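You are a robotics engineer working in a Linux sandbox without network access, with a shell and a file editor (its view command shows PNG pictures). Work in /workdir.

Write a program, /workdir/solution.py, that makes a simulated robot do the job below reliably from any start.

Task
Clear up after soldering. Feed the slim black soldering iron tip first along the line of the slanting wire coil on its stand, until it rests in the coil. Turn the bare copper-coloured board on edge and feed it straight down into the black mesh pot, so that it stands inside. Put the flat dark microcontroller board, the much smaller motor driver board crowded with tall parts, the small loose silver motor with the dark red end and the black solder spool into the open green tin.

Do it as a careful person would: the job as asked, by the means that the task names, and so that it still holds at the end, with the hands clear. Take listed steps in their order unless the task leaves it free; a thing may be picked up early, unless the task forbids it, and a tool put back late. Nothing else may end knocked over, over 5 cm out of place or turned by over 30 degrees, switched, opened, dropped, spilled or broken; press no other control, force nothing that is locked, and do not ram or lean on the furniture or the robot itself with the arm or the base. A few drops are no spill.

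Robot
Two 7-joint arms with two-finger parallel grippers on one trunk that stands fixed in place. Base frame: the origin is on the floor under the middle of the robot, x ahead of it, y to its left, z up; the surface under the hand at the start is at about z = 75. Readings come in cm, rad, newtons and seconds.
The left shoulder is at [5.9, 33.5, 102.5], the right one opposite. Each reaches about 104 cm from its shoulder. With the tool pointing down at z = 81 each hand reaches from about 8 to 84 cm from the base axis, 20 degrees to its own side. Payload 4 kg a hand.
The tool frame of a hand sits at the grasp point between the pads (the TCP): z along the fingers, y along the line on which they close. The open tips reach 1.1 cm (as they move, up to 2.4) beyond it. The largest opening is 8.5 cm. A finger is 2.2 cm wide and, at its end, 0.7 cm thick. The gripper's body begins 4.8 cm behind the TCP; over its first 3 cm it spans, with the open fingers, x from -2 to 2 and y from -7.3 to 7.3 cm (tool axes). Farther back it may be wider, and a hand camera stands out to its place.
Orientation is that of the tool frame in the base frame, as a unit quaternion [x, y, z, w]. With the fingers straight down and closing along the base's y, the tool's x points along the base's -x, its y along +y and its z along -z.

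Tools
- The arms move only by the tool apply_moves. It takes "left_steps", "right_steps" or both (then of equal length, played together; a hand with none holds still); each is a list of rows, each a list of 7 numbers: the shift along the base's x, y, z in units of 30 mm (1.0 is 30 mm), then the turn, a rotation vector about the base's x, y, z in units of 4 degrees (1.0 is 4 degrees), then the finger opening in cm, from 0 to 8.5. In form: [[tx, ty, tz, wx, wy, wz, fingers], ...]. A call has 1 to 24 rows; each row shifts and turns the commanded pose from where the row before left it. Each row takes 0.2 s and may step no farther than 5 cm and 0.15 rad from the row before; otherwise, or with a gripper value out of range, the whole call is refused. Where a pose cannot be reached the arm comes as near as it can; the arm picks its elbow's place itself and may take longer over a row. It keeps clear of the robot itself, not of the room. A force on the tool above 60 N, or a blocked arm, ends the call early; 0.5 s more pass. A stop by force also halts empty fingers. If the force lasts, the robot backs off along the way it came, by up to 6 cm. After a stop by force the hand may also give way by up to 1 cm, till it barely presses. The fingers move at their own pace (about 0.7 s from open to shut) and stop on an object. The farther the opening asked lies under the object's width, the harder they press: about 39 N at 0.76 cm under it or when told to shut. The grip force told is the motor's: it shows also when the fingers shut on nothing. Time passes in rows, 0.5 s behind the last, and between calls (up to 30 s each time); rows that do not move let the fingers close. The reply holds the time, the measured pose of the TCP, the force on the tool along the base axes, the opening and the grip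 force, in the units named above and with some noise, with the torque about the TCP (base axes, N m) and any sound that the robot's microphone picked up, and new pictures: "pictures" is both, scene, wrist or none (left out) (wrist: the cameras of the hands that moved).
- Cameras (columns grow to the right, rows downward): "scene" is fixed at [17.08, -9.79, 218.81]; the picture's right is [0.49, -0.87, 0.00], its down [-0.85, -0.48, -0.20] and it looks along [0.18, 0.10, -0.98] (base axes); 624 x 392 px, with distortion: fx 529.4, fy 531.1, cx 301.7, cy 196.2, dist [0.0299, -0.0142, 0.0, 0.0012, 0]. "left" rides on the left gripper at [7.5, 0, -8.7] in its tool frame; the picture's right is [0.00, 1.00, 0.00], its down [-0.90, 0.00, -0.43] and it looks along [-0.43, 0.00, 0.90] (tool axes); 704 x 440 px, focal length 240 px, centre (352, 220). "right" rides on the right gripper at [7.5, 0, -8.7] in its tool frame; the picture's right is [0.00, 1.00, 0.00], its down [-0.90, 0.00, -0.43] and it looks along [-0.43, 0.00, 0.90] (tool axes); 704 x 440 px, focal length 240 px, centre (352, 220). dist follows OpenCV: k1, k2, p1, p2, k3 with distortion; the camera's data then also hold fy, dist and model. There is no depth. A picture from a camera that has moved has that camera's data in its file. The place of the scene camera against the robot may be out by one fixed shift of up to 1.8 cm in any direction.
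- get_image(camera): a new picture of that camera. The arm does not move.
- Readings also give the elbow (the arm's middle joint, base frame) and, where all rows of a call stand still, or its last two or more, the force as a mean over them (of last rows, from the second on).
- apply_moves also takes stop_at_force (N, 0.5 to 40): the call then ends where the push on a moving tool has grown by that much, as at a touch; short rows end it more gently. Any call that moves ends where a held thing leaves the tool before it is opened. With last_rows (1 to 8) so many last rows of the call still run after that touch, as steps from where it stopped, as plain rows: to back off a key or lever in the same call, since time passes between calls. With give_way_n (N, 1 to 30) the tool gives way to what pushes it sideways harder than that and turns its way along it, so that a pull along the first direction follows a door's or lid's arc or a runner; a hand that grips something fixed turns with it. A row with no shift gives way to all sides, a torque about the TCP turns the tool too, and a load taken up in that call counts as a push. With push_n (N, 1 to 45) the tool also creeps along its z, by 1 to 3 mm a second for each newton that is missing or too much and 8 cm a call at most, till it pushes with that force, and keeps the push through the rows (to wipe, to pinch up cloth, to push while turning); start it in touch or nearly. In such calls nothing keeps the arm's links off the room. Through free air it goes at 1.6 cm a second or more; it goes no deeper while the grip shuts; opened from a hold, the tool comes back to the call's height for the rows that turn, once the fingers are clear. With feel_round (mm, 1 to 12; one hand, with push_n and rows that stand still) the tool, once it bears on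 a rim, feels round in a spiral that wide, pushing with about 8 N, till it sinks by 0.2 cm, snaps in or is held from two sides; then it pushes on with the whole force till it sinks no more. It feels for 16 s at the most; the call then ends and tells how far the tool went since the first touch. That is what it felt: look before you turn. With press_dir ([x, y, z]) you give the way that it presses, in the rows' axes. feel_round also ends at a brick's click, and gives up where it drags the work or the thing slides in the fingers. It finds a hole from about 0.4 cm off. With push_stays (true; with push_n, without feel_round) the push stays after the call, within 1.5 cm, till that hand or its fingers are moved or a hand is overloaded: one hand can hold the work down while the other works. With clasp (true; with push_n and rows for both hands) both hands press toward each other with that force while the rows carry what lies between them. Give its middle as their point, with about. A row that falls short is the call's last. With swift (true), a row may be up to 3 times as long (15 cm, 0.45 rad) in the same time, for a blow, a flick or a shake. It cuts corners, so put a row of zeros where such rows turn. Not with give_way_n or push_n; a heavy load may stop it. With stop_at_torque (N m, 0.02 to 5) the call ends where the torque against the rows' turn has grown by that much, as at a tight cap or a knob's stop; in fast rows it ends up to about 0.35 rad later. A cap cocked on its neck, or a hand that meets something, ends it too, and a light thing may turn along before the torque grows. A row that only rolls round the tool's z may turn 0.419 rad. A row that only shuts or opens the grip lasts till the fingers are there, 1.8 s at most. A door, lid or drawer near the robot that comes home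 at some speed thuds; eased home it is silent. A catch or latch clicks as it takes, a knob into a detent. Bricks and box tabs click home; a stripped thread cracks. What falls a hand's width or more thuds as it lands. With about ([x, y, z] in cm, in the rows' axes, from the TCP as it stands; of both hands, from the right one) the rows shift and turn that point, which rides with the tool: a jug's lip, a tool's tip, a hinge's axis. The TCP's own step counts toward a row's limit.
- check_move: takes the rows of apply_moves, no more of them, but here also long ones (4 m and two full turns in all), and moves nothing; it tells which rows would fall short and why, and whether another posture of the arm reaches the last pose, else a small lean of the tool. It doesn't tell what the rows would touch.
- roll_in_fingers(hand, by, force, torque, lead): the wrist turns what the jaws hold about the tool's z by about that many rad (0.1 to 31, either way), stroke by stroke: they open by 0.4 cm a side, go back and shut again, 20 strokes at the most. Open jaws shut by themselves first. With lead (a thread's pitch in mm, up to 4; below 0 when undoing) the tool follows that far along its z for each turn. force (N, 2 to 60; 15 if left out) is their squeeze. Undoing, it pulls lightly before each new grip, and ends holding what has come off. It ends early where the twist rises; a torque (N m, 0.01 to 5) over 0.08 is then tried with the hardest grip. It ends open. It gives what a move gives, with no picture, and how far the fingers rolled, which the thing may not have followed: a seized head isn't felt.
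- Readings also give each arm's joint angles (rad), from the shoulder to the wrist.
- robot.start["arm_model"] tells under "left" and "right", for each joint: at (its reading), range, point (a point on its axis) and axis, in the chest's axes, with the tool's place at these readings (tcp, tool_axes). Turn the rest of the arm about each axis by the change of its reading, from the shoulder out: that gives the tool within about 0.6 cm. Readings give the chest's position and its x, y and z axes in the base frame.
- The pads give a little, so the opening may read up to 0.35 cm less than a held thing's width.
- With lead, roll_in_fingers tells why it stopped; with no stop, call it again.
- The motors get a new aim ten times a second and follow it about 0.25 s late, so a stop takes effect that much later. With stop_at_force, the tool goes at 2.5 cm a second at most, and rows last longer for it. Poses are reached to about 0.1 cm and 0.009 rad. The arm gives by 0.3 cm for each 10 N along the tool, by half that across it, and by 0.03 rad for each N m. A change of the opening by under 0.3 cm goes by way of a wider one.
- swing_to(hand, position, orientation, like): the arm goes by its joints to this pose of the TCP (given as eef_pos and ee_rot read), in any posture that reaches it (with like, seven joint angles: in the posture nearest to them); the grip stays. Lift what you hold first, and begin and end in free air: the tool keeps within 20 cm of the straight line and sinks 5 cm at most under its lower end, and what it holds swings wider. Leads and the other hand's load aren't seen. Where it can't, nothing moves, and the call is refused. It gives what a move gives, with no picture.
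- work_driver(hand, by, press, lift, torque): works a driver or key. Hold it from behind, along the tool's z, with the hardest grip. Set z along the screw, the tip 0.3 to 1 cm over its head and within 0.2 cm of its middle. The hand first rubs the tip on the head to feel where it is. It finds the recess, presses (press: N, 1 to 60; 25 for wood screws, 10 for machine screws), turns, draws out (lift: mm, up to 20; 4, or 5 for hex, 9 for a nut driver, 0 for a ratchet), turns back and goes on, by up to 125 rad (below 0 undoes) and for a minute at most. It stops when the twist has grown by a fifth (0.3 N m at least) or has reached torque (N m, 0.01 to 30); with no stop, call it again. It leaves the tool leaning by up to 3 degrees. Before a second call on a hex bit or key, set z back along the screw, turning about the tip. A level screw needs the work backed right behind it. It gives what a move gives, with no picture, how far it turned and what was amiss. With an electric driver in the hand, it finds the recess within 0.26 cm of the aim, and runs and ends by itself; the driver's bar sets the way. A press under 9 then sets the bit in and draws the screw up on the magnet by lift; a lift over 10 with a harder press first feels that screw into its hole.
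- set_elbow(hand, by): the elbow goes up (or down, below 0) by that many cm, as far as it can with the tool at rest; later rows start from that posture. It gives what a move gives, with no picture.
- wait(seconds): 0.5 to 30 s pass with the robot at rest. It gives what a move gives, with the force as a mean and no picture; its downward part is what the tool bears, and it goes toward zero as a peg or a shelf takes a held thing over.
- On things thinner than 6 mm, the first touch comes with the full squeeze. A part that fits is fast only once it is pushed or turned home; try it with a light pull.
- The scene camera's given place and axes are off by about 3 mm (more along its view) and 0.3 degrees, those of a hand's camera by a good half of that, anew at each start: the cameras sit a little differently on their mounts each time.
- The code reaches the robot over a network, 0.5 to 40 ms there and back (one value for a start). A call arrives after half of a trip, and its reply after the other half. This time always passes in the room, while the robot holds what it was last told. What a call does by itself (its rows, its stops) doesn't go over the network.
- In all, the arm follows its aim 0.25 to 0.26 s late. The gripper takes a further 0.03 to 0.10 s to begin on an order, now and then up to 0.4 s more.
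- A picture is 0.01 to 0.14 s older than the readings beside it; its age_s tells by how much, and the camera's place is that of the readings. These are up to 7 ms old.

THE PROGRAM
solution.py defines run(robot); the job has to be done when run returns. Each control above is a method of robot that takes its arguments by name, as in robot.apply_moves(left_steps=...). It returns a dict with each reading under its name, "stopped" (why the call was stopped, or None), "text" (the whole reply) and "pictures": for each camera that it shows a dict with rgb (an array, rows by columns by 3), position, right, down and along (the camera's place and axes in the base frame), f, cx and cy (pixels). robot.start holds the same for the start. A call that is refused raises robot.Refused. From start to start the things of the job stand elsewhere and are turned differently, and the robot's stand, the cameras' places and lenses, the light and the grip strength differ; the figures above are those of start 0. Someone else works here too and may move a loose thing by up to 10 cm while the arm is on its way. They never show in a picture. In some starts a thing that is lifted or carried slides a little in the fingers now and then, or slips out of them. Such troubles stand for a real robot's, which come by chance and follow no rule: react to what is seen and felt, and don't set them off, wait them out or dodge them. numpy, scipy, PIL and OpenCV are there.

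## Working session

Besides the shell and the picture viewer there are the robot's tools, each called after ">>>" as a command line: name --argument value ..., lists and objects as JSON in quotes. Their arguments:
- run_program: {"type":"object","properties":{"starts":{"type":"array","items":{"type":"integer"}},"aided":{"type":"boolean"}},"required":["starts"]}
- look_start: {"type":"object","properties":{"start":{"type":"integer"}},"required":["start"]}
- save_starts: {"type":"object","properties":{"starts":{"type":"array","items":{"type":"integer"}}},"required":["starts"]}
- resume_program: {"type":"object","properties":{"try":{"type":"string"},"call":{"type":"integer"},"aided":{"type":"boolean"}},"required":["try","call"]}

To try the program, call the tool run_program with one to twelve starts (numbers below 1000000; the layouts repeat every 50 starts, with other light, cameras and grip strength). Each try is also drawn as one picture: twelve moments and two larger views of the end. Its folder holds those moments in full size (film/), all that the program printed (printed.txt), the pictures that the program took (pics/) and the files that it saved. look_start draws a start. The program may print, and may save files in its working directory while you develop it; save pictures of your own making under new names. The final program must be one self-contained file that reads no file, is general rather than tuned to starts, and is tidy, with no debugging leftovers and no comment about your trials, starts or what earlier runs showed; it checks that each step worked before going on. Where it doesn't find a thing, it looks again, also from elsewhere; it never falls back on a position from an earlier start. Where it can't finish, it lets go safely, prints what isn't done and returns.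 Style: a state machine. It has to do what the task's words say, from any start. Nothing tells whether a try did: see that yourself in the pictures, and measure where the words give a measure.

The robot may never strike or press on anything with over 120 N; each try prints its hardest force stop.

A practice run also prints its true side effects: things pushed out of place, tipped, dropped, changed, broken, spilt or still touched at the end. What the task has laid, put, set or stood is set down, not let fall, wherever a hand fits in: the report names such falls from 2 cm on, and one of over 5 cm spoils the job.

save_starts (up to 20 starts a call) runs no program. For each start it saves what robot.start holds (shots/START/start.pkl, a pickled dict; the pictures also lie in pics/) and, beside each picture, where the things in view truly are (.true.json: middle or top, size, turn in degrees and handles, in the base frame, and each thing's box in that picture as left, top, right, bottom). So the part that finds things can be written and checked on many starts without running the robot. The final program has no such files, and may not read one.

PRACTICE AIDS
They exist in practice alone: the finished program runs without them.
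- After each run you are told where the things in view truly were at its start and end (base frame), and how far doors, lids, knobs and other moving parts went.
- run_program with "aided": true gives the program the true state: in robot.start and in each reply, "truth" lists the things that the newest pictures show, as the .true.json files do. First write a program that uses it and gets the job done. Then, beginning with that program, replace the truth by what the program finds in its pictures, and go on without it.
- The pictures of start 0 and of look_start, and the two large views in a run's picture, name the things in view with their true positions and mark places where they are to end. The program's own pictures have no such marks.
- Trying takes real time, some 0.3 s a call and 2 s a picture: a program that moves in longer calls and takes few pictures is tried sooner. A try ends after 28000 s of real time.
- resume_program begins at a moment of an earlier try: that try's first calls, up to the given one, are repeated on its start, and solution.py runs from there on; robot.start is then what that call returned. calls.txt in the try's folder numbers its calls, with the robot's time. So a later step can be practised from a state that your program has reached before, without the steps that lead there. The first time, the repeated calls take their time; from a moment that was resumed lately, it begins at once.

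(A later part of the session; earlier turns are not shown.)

```bash
cd /workdir; ls; wc -l src/*.py; cat build.sh; cat src/f_job.py
```

```text
build.sh
dev
pics
prog.py
runs
shots
solution.py
src
start0
tools
v
   122 src/a_head.py
   184 src/b2_shapes.py
   210 src/b_models.py
   398 src/c_vision.py
   184 src/d_arm.py
   370 src/e_world.py
   706 src/f_job.py
   104 src/z_dev.py
  2278 total
#!/bin/bash
cd /workdir/src
cat a_head.py b_models.py b2_shapes.py c_vision.py d_arm.py e_world.py f_job.py > ../prog.py
if [ "$1" = final ]; then cp ../prog.py ../solution.py; else cat ../prog.py z_dev.py > ../solution.py; fi
cd .. && python3 -c "import solution"


# ---------------------------------------------------------------- the job

STEPS = ('iron', 'board', *PARTS)
GOALS = {'iron': 'stand', 'board': 'pot', **dict.fromkeys(PARTS, 'tin')}
TRIES = 9                                       # setbacks after which a step is given up
OVERLAP = 1.2                                   # how far the pads reach over the board's faces
SURVEY_ROWS = ((45, 116, 12, (49, 38, 27, 16, 5)),          # camera x, z, pitch and the stops in y
               (56, 116, 14, (0.5, 10.5, 21.5, 32.5, 43.5, 53)),
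               (64, 119, 22, (49, 38, 27, 16, 5)))


class Job:
    """The state machine: each state is a method that does its part and returns the next state."""

    def __init__(self, robot):
        readings = dict(robot.start)
        self.robot = robot
        self.hands = self.left, self.right = Hand(robot, 'left', readings), Hand(robot, 'right', readings)
        self.world = World()
        self.done = set()
        self.setbacks = dict.fromkeys(('survey', *STEPS), 0)
        self.step = 'survey'                    # the step that is under way
        self.subject = None                     # the thing that is being moved for it
        self.hand = self.left                   # the hand that moves it
        self.roll = 0.0                         # of the left hand about the coil's line
        self.lost = None                        # where a thing was when it left the fingers
        self.set_aside = set()
        self.blind_spots = []                   # poses from which a thing didn't show although it was there
        self.reviews = 0

    def run(self, state=None):
        state = state or self.survey
        while state:
            try:
                state = state()
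            except (Trouble, self.robot.Refused) as trouble:
                print(f'{self.step}: {trouble}')
                self.setbacks[self.step] += 1
                if isinstance(trouble, Dropped):
                    self.lost = trouble.match
                state = self.recover if self.setbacks[self.step] < TRIES + 4 else self.finish

    # ------------------------------------------------------------ moving and looking

    def other(self, hand):
        return self.right if hand is self.left else self.left

    def reach(self, hand, goal):
        """Goes to a goal if there is a clear way to it; tells whether there was."""
        route = self.world.route(hand, goal, self.other(hand))
        if route:
            hand.move(*route)
        return bool(route)

    def travel(self, hand, goal):
        self.first_reached(hand, [goal])

    def first_reached(self, hand, options, goal_of=lambda option: option):
        """Goes to the goal of the first option to which there is a clear way, and returns that option."""
        if hand.winding > (1.35 if hand.load else 1):
            self.unwind(hand)
        barred = []
        for option in options:
            goal = goal_of(option)
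            if not any(goal.resembles(other, 4.5) for other in barred):
                if self.reach(hand, goal):
                    return option
                barred.append(goal)
                if len(barred) == 6:
                    break
        if hand.winding > 1:
            self.unwind(hand)
        raise Trouble(f'no clear way for the {hand.side} hand')

    def unwind(self, hand):
        """Brings the arm back into its usual posture, high above everything."""
        here = hand.pose
        high = perch(here.p[1])
        goals = high, Pose(high.p, pointing_down(hand.azimuth(here))), here.shifted((high.p[2] - here.p[2]) * UP)
        if any(self.reach(hand, goal) for goal in goals):
            hand.swing(high)

    def park(self, hand):
        if hand.pose.gap(hand.home)[0] > 2:
            self.travel(hand, hand.home)

    def begin(self, hand):
        """Gives the bench to one hand."""
        self.park(self.other(hand))
        self.hand = hand

    def nearer_hand(self, point):
        return self.left if point[1] > -12 else self.right

    def look_at(self, hand, point, distance, azimuth):
        self.first_reached(hand, self.world.look_poses(hand, point, distance, azimuth))
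        return hand.look()

    def inspect(self, hand, match, azimuths=()):
        """Close pictures of the place where a thing should be."""
        rise, distance = {'tin': (2, 25), 'pot': (9.8, 18), 'iron': (0, 22)}.get(match.model.name, (1, 20))
        point = np.array([*match.pose.p[:2], BENCH + rise])
        return [self.look_at(hand, point, distance, azimuth) for azimuth in [*azimuths] or [hand.azimuth(hand.pose)]]

    def scan(self, hand, stops):
        """Pictures from high above, where nothing is in the way."""
        views = []
        for x, y, z, pitch in stops:
            R = pointing_down(0, pitch)
            pose = Pose(np.array([x, y, z], float) - R @ CAMERA.p, R)
            if views:
                hand.move(pose)
            else:
                self.travel(hand, pose)
            views.append(hand.look())
        return views

    def scan_bench(self):
        views = {}
        for hand in self.hands:
            self.begin(hand)
            views[hand] = self.scan(hand, [(x, y * hand.sign, z, pitch) for x, z, pitch, ys in SURVEY_ROWS for y in ys])
        return views

    def verify(self, name, candidates, hand=None):
        """Goes through the likely places of a thing, and looks closely at each until it is found."""
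        for candidate in candidates:
            looker = hand or self.nearer_hand(candidate.pose.p)
            self.begin(looker)
            if any(self.world.look_poses(looker, candidate.pose.p, 20, 0)):
                match = self.world.spot(name, self.inspect(looker, candidate, (-35, 35)), candidate.pose.p, 3)
                if match and match.sure:
                    self.world.things[name] = match
                    return True
        return False

    def seek(self, name, around, hand):
        """Looks for a thing that isn't where it was: round that place, then over the whole bench."""
        x, y = np.clip(around[0], 48, 62), np.clip(around[1] * hand.sign, -4, 42) * hand.sign
        self.begin(hand)
        views = self.scan(hand, [(x - 4, y - 8, 116, 12), (x - 4, y + 8, 116, 12), (x + 2, y, 117, 20)])
        area = (*np.maximum(around[:2] - 25, WORK_AREA[:2]), *np.minimum(around[:2] + 25, WORK_AREA[2:]))
        if not self.verify(name, self.world.candidates(name, Evidence(views, area, 6), 4), hand if hand.load else None):
            self.seek_everywhere(name)

    def seek_everywhere(self, name):
        if any(hand.load for hand in self.hands):
            raise Trouble(f'the {name} is not where it was')
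        evidence = Evidence(sum(self.scan_bench().values(), []), WORK_AREA, 6)
        if not self.verify(name, self.world.candidates(name, evidence, 4)):
            self.setbacks[self.step] += 2
            raise Trouble(f'the {name} is not to be found')

    def sighted(self, name, views):
        """Finds a thing again in new pictures; tells how far it is from where it was thought to be, or None."""
        known = self.world.things[name]
        for radius in (2.5, 14):
            match = self.world.spot(name, views, known.pose.p, radius)
            if match and match.odds >= (0.85 if match.model is known.model and match.pose.gap(known.pose)[0] < 0.5 else 1):
                return self.world.update(match)
        return None

    def follow(self, hand, name, views):
        """Like sighted, but looks from elsewhere if the thing doesn't show in these pictures."""
        moved = self.sighted(name, views) if views else None
        if moved is None:
            self.withdraw(hand, 4)
            moved = self.sighted(name, self.inspect(hand, self.world.things[name], hand.azimuth(hand.pose) * 0.6 + np.array([-30, 30])))
        if moved is None:
            self.seek(name, self.world.things[name].pose.p, hand)
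            self.begin(hand)
        return np.inf if moved is None else moved

    def stays(self, hand, name):
        """Whether a thing is still where it was. If it doesn't show from here, it is first looked at from elsewhere."""
        here, view = hand.pose, hand.look()
        steep = unit(view.pose.p - self.world.things[name].pose.p)[2] > 0.67
        moved = self.sighted(name, [view]) if steep else None
        if moved is not None:
            return moved < 0.8
        if any(here.resembles(pose, 7) for pose in self.blind_spots):
            return True
        if self.follow(hand, name, []) < 0.8:
            self.blind_spots.append(here)
        return False

    def locate(self, hand, name, azimuths=()):
        """Looks closely at a thing until it is found where it was expected."""
        for _ in range(4):
            if self.follow(hand, name, self.inspect(hand, self.world.things[name], azimuths)) < 1.5:
                return
        raise Trouble(f'the {name} is not to be pinned down')

    def in_place(self, name, view):
        """Whether a thing still shows where it was, if only in part."""
        match = self.world.things[name]
        again = refined(match, [view], 12, stiffness=0.4)
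        turned = np.radians(wrap(again.pose.yaw - match.pose.yaw)) * match.model.radius
        return again.sure and np.hypot(again.pose.gap(match.pose)[0], turned) < 0.55

    def coil_shift(self, view):
        """How far the coil stands from where it is thought to be, or None if it doesn't show there."""
        coil = coil_pose(self.world.things['stand'].pose, 1.69, -2.42, 0)
        sight = Sight(view, coil.p)
        shift, score = sight.shift(COIL_MARKS, sight.facing(coil))
        return shift if score > 0.3 and abs(shift @ coil.R[:, 1]) < 0.7 and np.linalg.norm(shift) < 1.15 else None

    def iron_rests(self):
        """Looks whether the iron's handle stands out of the coil."""
        self.begin(self.left)
        for azimuth in (10, -40, 60):
            views = self.inspect(self.left, self.world.things['stand'], [azimuth])
            match = self.world.spot('stand', views, self.world.things['stand'].pose.p, 12)
            if match and match.sure:
                self.world.update(match)
            seated = self.world.seated_iron()
            sight = Sight(views[0], seated.pose.p)
            if sight.shift(HANDLE_MARKS, sight.facing(seated.pose))[1] > 0.45:
                self.world.things['iron'] = seated
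                return True
        return False

    def board_lean(self):
        """Looks into the pot; tells how far the board leans in it, or None if it isn't there."""
        self.begin(self.right)
        views = self.inspect(self.right, self.world.things['pot'], (-50, 10, 60))
        self.follow(self.right, 'pot', views)
        pot = self.world.things['pot'].pose
        sights = [Sight(view, pot.p + 4 * UP) for view in views]

        def score(v):
            return np.mean([sight.score(SHADED_BOARD_MARKS, leaning_board(pot, 20 * v[0], v[1])) for sight in sights])

        best, top = climb(score, np.array(max(itertools.product(np.arange(0, 18, 0.75), np.arange(-2.7, 2.7, 0.6)), key=score)), 0.2)
        return float(np.degrees(np.arccos(leaning_board(pot, 20 * best[0], best[1]).R[2, 1]))) if top > 0.2 else None

    def lie_in_tin(self, hand, names):
        """Looks into the tin; tells which of these things show in it."""
        self.begin(hand)
        views = self.inspect(hand, self.world.things['tin'])
        before = self.world.things['tin'].pose
        if self.follow(hand, 'tin', views) > 1.5:
            moved = self.world.things['tin'].pose @ before.inverse()
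            self.world.things |= {name: replace(self.world.things[name], pose=moved @ self.world.things[name].pose) for name in names}
            views = self.inspect(hand, self.world.things['tin'])
        shown = set()
        for name in names:
            place = self.world.things[name].pose.p
            match = self.world.spot(name, views, place, 3.5)
            if match and match.sure and self.world.in_tin(match.pose.p):
                self.world.update(match)
                shown.add(name)
            elif self.world.covered(place, views):
                shown.add(name)
        return shown

    # ------------------------------------------------------------ picking up and setting down

    def approach(self, hand, name, options):
        """Brings the hand just before a thing, for the best of the grasps that `options` yields; returns that grasp."""
        def hover(grasp):
            hand.aim = grasp.opening
            return (self.world.things[name].pose @ grasp.tool).back(HOVER)

        self.begin(hand)
        for _ in range(5):
            grasp = self.first_reached(hand, options(), hover)
            if not self.stays(hand, name):
                continue
            tool = self.world.things[name].pose @ grasp.tool
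            if not hand.can_follow([tool]):
                self.world.failed += [(hand, tool)] * 4
                continue
            hand.move(tool.back(4.5))
            if self.stays(hand, name):
                return grasp
        raise Trouble(f'the {name} does not stay put')

    def pick(self, hand, name, options):
        """Takes a thing and lifts it."""
        grasp = self.approach(hand, name, options)
        match = self.world.things[name]
        tool = match.pose @ grasp.tool
        self.world.failed.append((hand, tool))
        hand.settle(tool.back(4.5))
        blocked = hand.creep(tool.back(0.7), step=0.5, guard=3.0)
        if not blocked:
            hand.settle(tool.back(0.7))
            hand.creep(tool.back(-0.4 if name == 'board' else 0), step=0.1, guard=2.0)
        if blocked or hand.pose.p[2] > tool.p[2] + 0.45:
            raise Trouble(f'the fingers met something beside the {name}')
        hand.fingers(grasp.width - grasp.slack - 0.8)
        if abs(hand.width - grasp.width + 0.05) > grasp.slack:
            hand.fingers(grasp.opening)
            raise Trouble(f'the fingers missed the {name}')
        self.world.failed.pop()
        tool = hand.pose
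        held = tool @ grasp.tool.inverse()
        offset = match.pose.p - held.p
        held = standing(*(held.p + offset - tool.R[:, 1] * (offset @ tool.R[:, 1]))[:2], held.yaw, match.pose.p[2])
        hand.load = Load(match.model, tool.inverse() @ held, hand.width)
        del self.world.things[name]
        height = (HIGH if self.world.in_tin(match.pose.p) else LOW) - BENCH
        hand.glide(self.world.lift(self.world.obstacles(), tool, hand.load, height), step=1.0)
< truncated lines 333-415 >
... picks if any(self.handy_places(way[0], load_of(match, way[1]), match.pose.p)))

    def shut_in_by_iron(self):
        """A thing that could hardly be taken once the iron's handle stands out over it."""
        for name in STEPS[1:]:
            match = self.world.things.get(name)
            if match and name not in self.set_aside | self.done and match.pose.gap(self.world.things['stand'].pose)[0] < 16:
                later = self.world.obstacles(without=STEPS, extra=[self.world.seated_iron()])
                costs = [next(self.world.picks(self.hands, match, obstacles), (np.inf,))[0]
                         for obstacles in (self.world.obstacles(without=[name]), later)]
                if costs[1] > max(costs[0] + 1.5, 3.0):
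                    return name
        return None

    def calibrate(self, hand, point):
        self.begin(hand)
        views = [self.look_at(hand, point, distance, azimuth - 20 * hand.sign)
                 for distance, azimuth in ((27, -70), (20, -20), (27, 30), (20, 90))]
        mount, matched = calibrate(views, point)
        if matched > 30:
            hand.mount = mount

    # ------------------------------------------------------------ states

    def survey(self):
        """Finds the things and the clutter round them, and how the cameras sit."""
        for hand in self.hands:
            hand.aim = 0.3
            hand.untwist(110)
            hand.swing(perch(hand.home.p[1]))
        views = self.scan_bench()
        for hand in self.hands:
            hand.bench_colour = bench_colour(views[hand])
            for view in views[hand]:
                view.correct(hand.mount, hand.bench_colour)
        everything = sum(views.values(), [])
        evidence = Evidence(everything, WORK_AREA, 6)
        self.world = World()
        names = ('tin', 'pot', 'stand', 'board', 'iron', 'motor', 'spool', 'controller', 'driver')
        for name in names:
            self.world.things |= {name: match for match in self.world.candidates(name, evidence, 3)[:1]}
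        self.world.map_clutter(everything, evidence)
        for hand, name in ((self.right, 'board'), (self.left, 'stand')):
            if name in self.world.things:
                self.calibrate(hand, self.world.things[name].pose.p)
                for view in views[hand]:
                    view.correct(hand.mount, hand.bench_colour)
        evidence = Evidence(everything, WORK_AREA, 6)
        for name in names:
            match = self.world.things.get(name)
            if match:
                match = self.world.things[name] = refined(match, everything, 6, thorough=True)
                if match.sure or self.verify(name, [match]):
                    continue
            if not self.verify(name, self.world.candidates(name, evidence, 4)):
                self.world.things.pop(name, None)
        return self.choose

    def choose(self):
        """Takes up the first step that is still open, or what has to be moved for it."""
        things, self.blind_spots = self.world.things, []
        waiting = [s for s in STEPS if s not in self.done and self.setbacks[s] < TRIES]
        if not waiting:
            return self.review
        self.step = self.subject = waiting[0]
        for name in (self.step, GOALS[self.step]):
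            if name not in things:
                self.seek_everywhere(name)
        if self.step == 'iron':
            self.subject = self.shut_in_by_iron()
            if self.subject:
                return self.move_aside
        for name in waiting if self.step in PARTS else waiting[:1]:
            way = next(self.ways(name, self.hands), None) if name in things else None
            if way and (way[0] < 6 + self.setbacks[self.step] or self.handy(things[name])):
                self.step, self.subject, self.hand = name, name, way[1][0]
                return {'iron': self.take_iron, 'board': self.take_board}.get(name, self.take_part)
        match = things[self.step]
        if self.step in PARTS and self.world.in_tin(match.pose.p):
            self.done.add(self.step)
            return self.choose
        neighbours = sorted((n for n in waiting[1:] if n in things and things[n].pose.gap(match.pose)[0] < 13),
                            key=lambda n: things[n].pose.gap(match.pose)[0])
        for name in (self.step, *neighbours):
            if name not in self.set_aside and any(self.aside_ways(name, self.hands)):
                self.subject = name
                return self.move_aside
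        self.set_aside.clear()
        self.world.failed.clear()
        raise Trouble('no grasp has room')

    def move_aside(self):
        """Puts a thing on a bare place of the bench, to clear the way or to pass it across."""
        name = self.subject
        self.set_aside.add(name)
        hand = next(self.aside_ways(name, self.hands), (None,))[0]
        if hand:
            self.pick(hand, name, lambda: (grasp for _, grasp in self.aside_ways(name, [hand])))
            self.put_down(hand, self.handy_places(hand, hand.load, (hand.pose @ hand.load.pose).p))
            self.locate(hand, name)
        return self.choose

    def take_iron(self):
        self.begin(self.left)
        self.locate(self.left, 'stand', (-60, 0, 60))
        self.take(self.left, 'iron')
        return self.aim_iron

    def aim_iron(self):
        """Brings the tip before the coil's mouth, and makes sure that both are where they are thought to be."""
        hand = self.left
        for _ in range(4):
            stand = self.world.things['stand']
            rolls = by_cost((self.world.feed_cost(hand, hand.load, roll), roll) for roll in (0, 15, -15, 30, -30))

            def tool(roll, back=1.5):
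                iron = coil_pose(stand.pose, *BEFORE_COIL, roll=roll)
                return iron.shifted(-back * iron.R[:, 0]) @ hand.load.pose.inverse()

            self.roll = self.first_reached(hand, (roll for _, roll in rolls), tool)
            hand.creep(tool(self.roll, 0), step=0.4, guard=3.0)
            shift = self.coil_shift(hand.look())
            if shift is not None:
                across = stand.pose.R[:, 1]
                self.world.things['stand'] = replace(stand, pose=stand.pose.shifted(across * (shift @ across)))
                return self.feed_iron
            hand.glide(tool(self.roll))
            self.locate(hand, 'stand', (45, 110))
        raise Trouble('the coil does not show before the tip')

    def feed_iron(self):
        """Feeds the iron into the coil, which its handle fills closely.

        Held a little flatter than the coil, the tip draws the light stand into line and the lower side of the
        shoulder enters first. Then the iron is straightened and goes down to its seat.
        """
        hand, stand = self.left, self.world.things['stand']

        def go(*keys, side=0.0, step=0.3, guard=4.0):
            tools = [coil_pose(stand.pose, *key, side, self.roll) @ hand.load.pose.inverse() for key in keys]
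            return hand.creep(*tools, step=step, guard=guard)

        def where():
            """How far the shoulder is ahead of, beside and above the coil's mouth."""
            return (stand.pose.local((hand.pose @ hand.load.pose).apply(SHOULDER)) - COIL_MOUTH) * (-1, 1, 1)

        def draw_out(*keys):
            ahead, side, rise = where()
            go((ahead - 0.75 * max(0.4 - rise, 0), max(rise, 0.4), 2.2), side=side)
            go(*keys)

        entered = not go(BEFORE_COIL, (-1.4, 2.0, 2), (-0.85, 1.2, 9))
        for side in (0, 0.15, -0.15, 0) if entered else ():
            go((0.55, 0.1, 9), (1.15, -0.8, 9), side=side, step=0.12, guard=3.0)
            ahead, _, rise = where()
            stopped = go((ahead - 0.07, rise + 0.1, 9), (ahead - 0.07, rise + 0.1, 2.2), (ahead + 0.75 * (rise + 3.2), -3.2, 2.2),
                         side=side, step=0.15, guard=3.0)
            ahead, side, rise = where()
            if rise < -1.7 and stopped:
                drift = stand.pose.R @ (SEATED[0] - ahead + 0.75 * (SEATED[1] - rise), side, 0)
                self.world.things['stand'] = replace(stand, pose=stand.pose.shifted(drift))
                return self.leave_iron
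            if rise < -1.7:
                break
            draw_out((-2.25, 1.2, 9), (-0.85, 1.2, 9))
        ahead = where()[0] + 0.75 * where()[2]
        draw_out((ahead - 0.9, 1.2, 2.2), (ahead - 3.4, 4.5, 2.2))
        raise Trouble('the iron does not go into the coil')

    def leave_iron(self):
        hand = self.left
        hand.let_go(1.2)
        self.world.things['iron'] = self.world.seated_iron()
        hand.glide(hand.pose.back(7))
        if not self.iron_rests():
            raise Dropped(self.world.things.pop('iron'))
        self.done.add('iron')
        return self.choose

    def take_board(self):
        self.take(self.left, 'board')
        return self.hand_over

    def hand_over(self):
        """Passes the board to the right hand, which takes it by its faces and so can stand it on edge."""
        left, right, model = self.left, self.right, self.left.load.model
        right.aim = 2.0
        self.first_reached(left, self.world.meetings(left, right, OVERLAP))
        board = left.pose @ left.load.pose
        taker = taking_pose(board, np.sign(board.R[2, 1]), OVERLAP)
        self.world.failed.append((right, taker))
        self.travel(right, taker.back(7))
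        right.move(taker.back(3))
        right.settle(taker.back(3))
        if right.creep(taker, step=0.5, guard=3.0):
            raise Trouble('the right hand met the board')
        right.settle(taker)
        right.fingers(0)
        if right.width < 0.08:
            right.fingers(2.0)
            raise Trouble('the right hand missed the board')
        self.world.failed.pop()
        right.load = Load(model, right.pose.inverse() @ board, right.width)
        left.let_go(1.5)
        left.glide(left.pose.back(6), step=1.5)
        return self.feed_board

    def feed_board(self):
        """Feeds the board down into the pot, and leaves it close to the wall, where it stands too steeply to slide."""
        hand = self.right
        self.begin(hand)
        for _ in range(4):
            way = self.first_reached(hand, self.world.pot_ways(hand), lambda w: pot_poses(self.world.things['pot'].pose, hand.load, *w)[0])
            if self.stays(hand, 'pot'):
                break
        else:
            raise Trouble('the pot does not stay put')
        over, inside, footed, tipped = pot_poses(self.world.things['pot'].pose, hand.load, *way)
        hand.settle(over.back(-0.5))
        if not hand.creep(inside, step=0.5, guard=2.0):
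            hand.settle(inside)
            hand.creep(footed, footed.shifted(-2.0 * UP), step=0.15, guard=2.0)
        if hand.pose.p[2] > footed.p[2] + 0.6:
            hand.glide(Pose(over.p, hand.pose.R), step=0.8)
            raise Trouble('the board met something on its way into the pot')
        hand.let_go(0.64)
        hand.glide(tipped, step=0.25)
        hand.glide(tipped.back(1.2), step=0.3)
        hand.glide(tipped.back(2.5), tipped.back(2.5).shifted(5 * UP))
        return self.check_board

    def check_board(self):
        lean = self.board_lean()
        if lean is None:
            raise Dropped(Match(model_of('board'), self.world.things['pot'].pose, 0.0))
        if lean < 35:
            self.done.add('board')
        else:
            print('The board has slid down in the pot, out of the reach of the fingers.')
            self.setbacks['board'] = TRIES
        return self.choose

    def take_part(self):
        self.take(self.hand, self.subject)
        return self.place_part

    def place_part(self):
        hand, confirmed = self.hand, False
        for caution in (0.4, 1.0, 2.5):
            tin = self.world.things['tin'].pose
            places = self.world.tin_places(hand, hand.load, caution)
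            _, place = self.first_reached(hand, places, lambda found: self.above(hand, found[1], HIGH))
            if (confirmed or self.in_place('tin', hand.look())) and self.set_down(hand, place):
                return self.check_part
            self.locate(hand, 'tin')
            confirmed = tin.resembles(self.world.things['tin'].pose, 1.0)
        raise Trouble(f'the {self.subject} finds no way down into the tin')

    def check_part(self):
        if not self.lie_in_tin(self.hand, [self.subject]):
            raise Dropped(self.world.things.pop(self.subject))
        self.done.add(self.subject)
        return self.choose

    def recover(self):
        """Draws the hands back and puts down what they hold, so that a step can begin anew."""
        for hand in sorted(self.hands, key=lambda hand: bool(hand.load)):
            if lowest_point(hand.pose, hand.width, hand.load) < LOW - 0.5 or not hand.load and hand.pose.p[2] < BENCH + 20:
                self.withdraw(hand, 6)
        for hand in self.hands:
            if hand.load and hand.load.width < 1:
                return self.feed_board
            if hand.load:
                self.put_down(hand, self.world.bench_places(hand, hand.load, hand.pose.p))
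        return self.find_lost if self.lost else self.survey if self.step == 'survey' else self.choose

    def find_lost(self):
        """Looks for what has left the fingers, first in its goal if it was close to that."""
        name, place = self.lost.model.name, self.lost.pose.p
        goal = self.world.things.get(GOALS[name])
        self.lost = None
        self.set_aside.discard(name)
        self.world.fallen.add(name)
        if goal and np.linalg.norm((goal.pose.p - place)[:2]) < 8:
            if name == 'iron' and self.iron_rests():
                self.done.add(name)
                return self.choose
            if name == 'board' and self.board_lean() is not None:
                return self.check_board
        self.seek(name, place, self.hand)
        return self.choose

    def review(self):
        """Looks once more at all that has been done, and takes up again what doesn't hold."""
        self.reviews += 1
        parts = [name for name in PARTS if name in self.done]
        undone = set(parts) - self.lie_in_tin(self.left, parts) if parts else set()
        if 'iron' in self.done and not self.iron_rests():
            undone.add('iron')
        for name in undone:
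            self.done.remove(name)
            del self.world.things[name]
        return self.choose if undone and self.reviews < 3 else self.finish

    def finish(self):
        for hand in self.hands:
            try:
                if hand.load:
                    self.lower_and_leave(hand)
                self.park(hand)
            except (Trouble, self.robot.Refused) as trouble:
                print(trouble)
        left_over = [step for step in STEPS if step not in self.done]
        print('Not done: ' + ', '.join(left_over) if left_over else 'All done.')


def run(robot):
    Job(robot).run()
```

```bash
cd /workdir; sed -n 328,418p src/f_job.py
```

```text
        rooms = [sum(min(obstacles.room(tool.shifted(way * d), hand.width, hand.load), 1) for d in np.linspace(0.5, distance, 10))
                 - 5 * np.isinf(hand.strain(tool.shifted(way * distance))) for way in ways]
        hand.glide(tool.shifted(ways[int(rooms[1] > rooms[0] + 0.3)] * distance), step=1.5)

    @staticmethod
    def above(hand, place, height):
        return (place @ hand.load.pose.inverse()).shifted((height - place.p[2]) * UP)

    def put_down(self, hand, places):
        """Sets the load on the first of these places on the bench that can be reached."""
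        self.begin(hand)
        place = self.first_reached(hand, places, lambda place: self.above(hand, place, LOW))
        if not self.set_down(hand, place):
            self.world.free_spots = self.world.free_spots[np.hypot(*(self.world.free_spots - place.p[:2]).T) > 4]
            raise Trouble(f'the {hand.load.model.name} met something on its way down')

    def lower_and_leave(self, hand):
        """Lowers the load just as it is held until it bears on something, and lets go of it."""
        hand.creep(hand.pose.shifted((BENCH - 0.5 - lowest_point(hand.pose, hand.width, hand.load)) * UP), step=0.3, guard=2.0)
        self.lost = Match(hand.load.model, hand.pose @ hand.load.pose, 0.0)
        hand.let_go(1.2)
        self.withdraw(hand, HOVER)

    # ------------------------------------------------------------ ways to do each step

    def ways(self, name, hands):
        """The ways to take a thing on to its goal, as (cost, (hand, grasp)), the best first."""
        world, match, judged = self.world, self.world.things[name], {}

        def onward(way):
            hand, grasp = way
            load = load_of(match, grasp)
            if name == 'iron':
                return min(world.feed_cost(hand, load, roll) for roll in (0, 15, -15))
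            if name == 'board':
                return 0.0 if grasp.width < 6 else np.inf
            kind = hand.side, round(grasp.width, 1), *np.round(grasp.tool.R[2], 2)
            if kind not in judged:
                judged[kind] = next(world.tin_places(hand, load), None)
            return max(judged[kind][0] - 2.0, 0.0) if judged[kind] else np.inf

        hands = [hand for hand in hands if name in PARTS or hand is self.left]
        return cheapest_first(itertools.islice(world.picks(hands, match, world.obstacles(without=[name])), 60), onward)

    def take(self, hand, name):
        self.pick(hand, name, lambda: (grasp for _, (_, grasp) in self.ways(name, [hand])))

    def handy(self, match):
        """Whether the left hand takes a thing from this place with ease."""
        name = match.model.name
        picks = self.world.picks([self.left], match, self.world.obstacles(without=[name]))
        return any(name != 'board' or grasp.width < 6 for _, (_, grasp) in itertools.takewhile(lambda way: way[0] < 1.5, picks))

    def handy_places(self, hand, load, near):
        places = itertools.islice(self.world.bench_places(hand, load, near), 100)
        return (place for place in places if self.handy(Match(load.model, place, 1.0)))

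    def aside_ways(self, name, hands):
        """The ways to take a thing to a handy place, as (hand, grasp), the best first."""
        match = self.world.things[name]
        picks = itertools.islice(self.world.picks(hands, match, self.world.obstacles(without=[name])), 5)
        return (way for _, way in picks if any(self.handy_places(way[0], load_of(match, way[1]), match.pose.p)))

    def shut_in_by_iron(self):
        """A thing that could hardly be taken once the iron's handle stands out over it."""
        for name in STEPS[1:]:
            match = self.world.things.get(name)
            if match and name not in self.set_aside | self.done and match.pose.gap(self.world.things['stand'].pose)[0] < 16:
                later = self.world.obstacles(without=STEPS, extra=[self.world.seated_iron()])
                costs = [next(self.world.picks(self.hands, match, obstacles), (np.inf,))[0]
                         for obstacles in (self.world.obstacles(without=[name]), later)]
                if costs[1] > max(costs[0] + 1.5, 3.0):
                    return name
        return None

    def calibrate(self, hand, point):
        self.begin(hand)
        views = [self.look_at(hand, point, distance, azimuth - 20 * hand.sign)
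                 for distance, azimuth in ((27, -70), (20, -20), (27, 30), (20, 90))]
        mount, matched = calibrate(views, point)
        if matched > 30:
            hand.mount = mount

    # ------------------------------------------------------------ states

    def survey(self):
        """Finds the things and the clutter round them, and how the cameras sit."""
        for hand in self.hands:
            hand.aim = 0.3
            hand.untwist(110)
            hand.swing(perch(hand.home.p[1]))
```

```bash
cd /workdir; cat src/a_head.py src/d_arm.py
```

```text
"""Clears the bench after soldering.

The iron is fed into the coil of its stand, the copper board is stood in the mesh pot, and the
controller, the driver board, the motor and the spool are set into the tin. Everything is found
with the two hand cameras. Lengths are in cm, in the base frame; angles are in degrees unless
a name says otherwise.
"""
import contextlib
import functools
import heapq
import itertools
from dataclasses import dataclass, field, replace

import cv2
import numpy as np
from scipy import ndimage
from scipy.optimize import least_squares, minimize
from scipy.sparse.csgraph import connected_components
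from scipy.spatial import cKDTree
from scipy.spatial.distance import cdist
from scipy.spatial.transform import Rotation

BENCH = 75.0                                    # height of the bench top
WORK_AREA = (28.0, -68.0, 92.0, 68.0)           # x0, y0, x1, y1 of all that the hands can reach
UP = np.array([0.0, 0.0, 1.0])


# ---------------------------------------------------------------- geometry

def unit(v):
    v = np.asarray(v, float)
    return v / np.linalg.norm(v)


def wrap(angle, period=360.0):
    return (angle + period / 2) % period - period / 2


def turn(axis, angle):
    """Rotation matrix for a turn about an axis."""
    return cv2.Rodrigues(unit(axis) * np.radians(angle))[0]


def heading(angle):
    return np.array([np.cos(np.radians(angle)), np.sin(np.radians(angle)), 0.0])


def bearing(v):
    return float(np.degrees(np.arctan2(v[1], v[0])))


def ramp(x, low, high):
    return np.minimum(np.maximum((x - low) / (high - low), 0), 1)


def cheapest_first(options, surcharge):
    """Yields (cost, option) by rising cost, and works out the dear part of a cost only where it matters.

    The options come as (cost, option), by rising cost; those with no finite cost are left out.
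    """
    judged = []
    for count, (cost, option) in enumerate(options):
        while judged and judged[0][0] <= cost:
            yield heapq.heappop(judged)[::2]
        if np.isfinite(cost):
            heapq.heappush(judged, (cost + surcharge(option), count, option))
    yield from (entry[::2] for entry in sorted(judged) if np.isfinite(entry[0]))


def by_cost(options):
    return sorted((option for option in options if np.isfinite(option[0])), key=lambda option: option[0])


@dataclass(frozen=True)
class Pose:
    p: np.ndarray
    R: np.ndarray = field(default_factory=lambda: np.eye(3))

    def __matmul__(self, other):
        return Pose(self.p + self.R @ other.p, self.R @ other.R)

    def inverse(self):
        return Pose(-self.R.T @ self.p, self.R.T)

    def apply(self, points):
        return np.asarray(points, float) @ self.R.T + self.p

    def local(self, points):
        return (np.asarray(points, float) - self.p) @ self.R

    def shifted(self, by):
        return Pose(self.p + by, self.R)

    def back(self, distance):
        """The pose drawn back along its own z."""
        return self.shifted(-distance * self.R[:, 2])

    def gap(self, other):
        """Distance and angle to another pose."""
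        angle = np.arccos(min(1.0, max(-1.0, (np.sum(self.R * other.R) - 1) / 2)))
        return float(np.linalg.norm(self.p - other.p)), float(np.degrees(angle))

    def resembles(self, other, within):
        """Whether another pose is this near; five degrees count as a centimetre."""
        distance, angle = self.gap(other)
        return distance + angle / 5 < within

    @property
    def yaw(self):
        return bearing(self.R[:, 0])


def standing(x, y, yaw, z=BENCH):
    """Pose of a thing that rests on a level surface."""
    return Pose(np.array([x, y, z], float), turn(UP, yaw))


def pointing_down(azimuth, pitch=0.0, roll=0.0):
    """Tool axes with the camera side toward `azimuth`; a positive pitch tips the fingers that way."""
    level = np.column_stack([heading(azimuth), heading(azimuth - 90), -UP])
    return level @ turn([0, 1, 0], pitch) @ turn([1, 0, 0], roll)


# ---------------------------------------------------------------- the hands

USUAL_POSTURE = [0.0, 0.3, 0.0, 1.3, 0.0, 1.5, 0.0]         # joint angles in rad: elbow up, camera ahead


class Trouble(Exception):
    """A step went wrong and has to be taken up again."""


class Dropped(Trouble):
    def __init__(self, match):
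        super().__init__(f'the {match.model.name} left the fingers')
        self.match = match


def swing_and_azimuth(R):
    """Splits tool axes into the lean from straight down (a rotation vector) and the turn about the vertical."""
    size = np.hypot(R[0, 2], R[1, 2])
    swing = np.array([R[1, 2], -R[0, 2], 0.0]) * np.arctan2(size, -R[2, 2]) / max(size, 1e-9)
    return swing, bearing(cv2.Rodrigues(-swing)[0] @ R[:, 0])


def perch(y):
    """A pose high over the bench, where an arm has room to change its posture."""
    return Pose(np.array([47.0, np.clip(y, -34, 34), 114.0]), pointing_down(0))


class Hand:
    """One arm with its gripper and camera."""

    def __init__(self, robot, side, readings):
        self.robot, self.side, self.readings = robot, side, readings
        self.sign = 1 if side == 'left' else -1
        self.shoulder = np.array([5.9, 33.5 * self.sign, 102.5])
        self.home = Pose(np.array([40.0, 42.0 * self.sign, 106.0]), pointing_down(0))
        self.aim = 8.5                          # the opening last asked for
        self.load = None
        self.mount = Pose(np.zeros(3))
        self.bench_colour = np.full(3, 40.0)

    @property
    def pose(self):
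        return Pose(np.array(self.readings[f'{self.side}_eef_pos'], float),
                    Rotation.from_quat(self.readings[f'{self.side}_ee_rot']).as_matrix())

    @property
    def width(self):
        return float(np.clip(self.readings[f'{self.side}_grip_width'], 0, 8.5))

    @property
    def winding(self):
        """How far the shoulder has turned round or the wrist has flipped over; from 1 on it hampers the arm."""
        q = self.readings[f'{self.side}_joint angles']
        return max(abs(q[0]), abs(q[4]) if q[5] < -0.3 else 0) / 1.9

    def body(self):
        """Points on the hand and on what it holds."""
        points = [edge_points(gripper_boxes(round(self.width, 1)), 1.2)]
        if self.load:
            points.append(self.load.pose.apply(SURFACES[self.load.model]))
        return self.pose.apply(np.vstack(points))

    def outward(self, pose):
        """From the shoulder to the wrist."""
        return pose.back(31).p - self.shoulder

    def azimuth(self, pose):
        """The camera side's azimuth, counted so that it never passes the wrist's stop."""
        arm = bearing(self.outward(pose))
        return arm + wrap(swing_and_azimuth(pose.R)[1] - arm)

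    def strain(self, pose):
        """How near a pose lies to the arm's limits; infinite beyond them."""
        arm = self.outward(pose)
        span = np.linalg.norm(arm)
        twist = abs(self.azimuth(pose) - bearing(arm))
        if not 25 < span < 71.5 or twist > 150:
            return np.inf
        dip = np.degrees(np.arccos((span ** 2 + 31.4 ** 2 - 42.1 ** 2) / (2 * span * 31.4)))
        forearm = turn([-arm[1], arm[0], 0], dip) @ arm / span
        bend = np.degrees(np.arccos(np.clip(forearm @ pose.R[:, 2], -1, 1)))
        if bend > 110:
            return np.inf
        return float(ramp(span, 65, 71.5) + ramp(twist, 90, 150) + ramp(bend, 95, 110) + ramp(bend, 20, 0))

    def between(self, a, b, step, angle, eased=False):
        """Poses from a to b, no farther apart than this step and angle."""
        swings = [swing_and_azimuth(pose.R)[0] for pose in (a, b)]
        first, last = self.azimuth(a), self.azimuth(b)
        total = np.degrees(np.linalg.norm(swings[1] - swings[0])) + abs(last - first)
        count = max(np.linalg.norm(b.p - a.p) / step, total / angle, 1e-3)
        shares = np.linspace(0, 1, int(np.ceil(count * (1.5 if eased else 1))) + 1)[1:]
        if eased:
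            shares = shares ** 2 * (3 - 2 * shares)
        return [Pose(a.p + (b.p - a.p) * t, cv2.Rodrigues(swings[0] * (1 - t) + swings[1] * t)[0]
                     @ pointing_down(first + (last - first) * t)) for t in shares]

    def rows(self, poses):
        chain = [self.pose, *poses]
        return [[*map(float, (b.p - a.p) / 3), *map(float, np.degrees(Rotation.from_matrix(b.R @ a.R.T).as_rotvec()) / 4),
                 float(self.aim)] for a, b in zip(chain, chain[1:])]

    def can_follow(self, waypoints):
        """Asks the robot whether the arm gets through these poses."""
        try:
            reply = self.robot.check_move(**{f'{self.side}_steps': self.rows(self.path(waypoints, 40, 50)[:24])})
        except self.robot.Refused:
            return False
        return not reply.get(f'{self.side} hand would fall short')

    def play(self, rows, guard=None):
        """Plays rows; tells whether the guard force ended them."""
        for first in range(0, len(rows), 24):
            options = {'stop_at_force': guard} if guard else {}
            reply = self.robot.apply_moves(**{f'{self.side}_steps': rows[first:first + 24]}, **options)
            self.readings.update(reply)
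            stopped = reply['stopped'] or ''
            emptied = 'held thing left' in stopped
            if self.load and (emptied or self.width < self.aim + min(0.2, self.load.width / 2)):
                load, self.load = self.load, None
                raise Dropped(Match(load.model, self.pose @ load.pose, 0.0))
            if self.load and self.width < self.load.width - 0.55:
                self.load = replace(self.load, width=self.width)
                raise Trouble(f'the {self.load.model.name} has turned in the fingers')
            if emptied:
                break
            if stopped and guard:
                return True
            if stopped:
                raise Trouble(f'the {self.side} arm was stopped')
        return False

    def path(self, waypoints, step, angle, eased=False):
        chain = [self.pose, *waypoints]
        return [pose for a, b in zip(chain, chain[1:]) for pose in self.between(a, b, step, angle, eased)]

    def move(self, *waypoints):
        """Goes through free air."""
        step, angle = (3.0, 7.0) if self.load else (4.5, 8.0)
        self.play(self.rows(self.path(waypoints, step, angle, eased=True)))
        distance, angle = self.pose.gap(waypoints[-1])
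        if distance > 1.2 or angle > 5:
            raise Trouble(f'the {self.side} arm fell short')

    def swing(self, goal):
        """Goes by the joints into the arm's usual posture, if the robot finds a way there."""
        with contextlib.suppress(self.robot.Refused):
            self.readings.update(self.robot.swing_to(hand=self.side, position=goal.p.tolist(), like=USUAL_POSTURE,
                                                     orientation=Rotation.from_matrix(goal.R).as_quat().tolist()))

    def untwist(self, height):
        """Goes to this height while the last joint turns to the middle of its range."""
        here, twist = self.pose, np.degrees(self.readings[f'{self.side}_joint angles'][6]) * self.sign
        self.play(self.rows([Pose(here.p + (height - here.p[2]) * t * UP, here.R @ turn(UP, -twist * t))
                             for t in np.linspace(0, 1, 25)[1:]]))

    def settle(self, goal, tolerance=0.08):
        """Takes out the small error that a move leaves."""
        for _ in range(3):
            distance, angle = self.pose.gap(goal)
            if distance > tolerance or angle > 5 * tolerance:
                self.play(self.rows([*self.between(self.pose, goal, 1.0, 3.0), goal]))

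    def glide(self, *waypoints, step=1.2):
        """Goes gently, close by other things."""
        self.play(self.rows(self.path(waypoints, step, 4.0, eased=True)))

    def creep(self, *waypoints, step, guard):
        """Goes slowly and stops at a touch; tells whether it did."""
        return self.play(self.rows([*self.path(waypoints, step, 2.0), waypoints[-1]]), guard)

    def fingers(self, opening):
        self.aim = float(np.clip(opening, 0, 8.5))
        self.play(self.rows([self.pose] * 3))

    def let_go(self, spare):
        self.load = None
        self.fingers(self.width + spare)

    def look(self):
        picture = self.robot.get_image(camera=self.side)['pictures'][self.side]
        return View(picture, self.mount, self.bench_colour, self.width, self.load)
```

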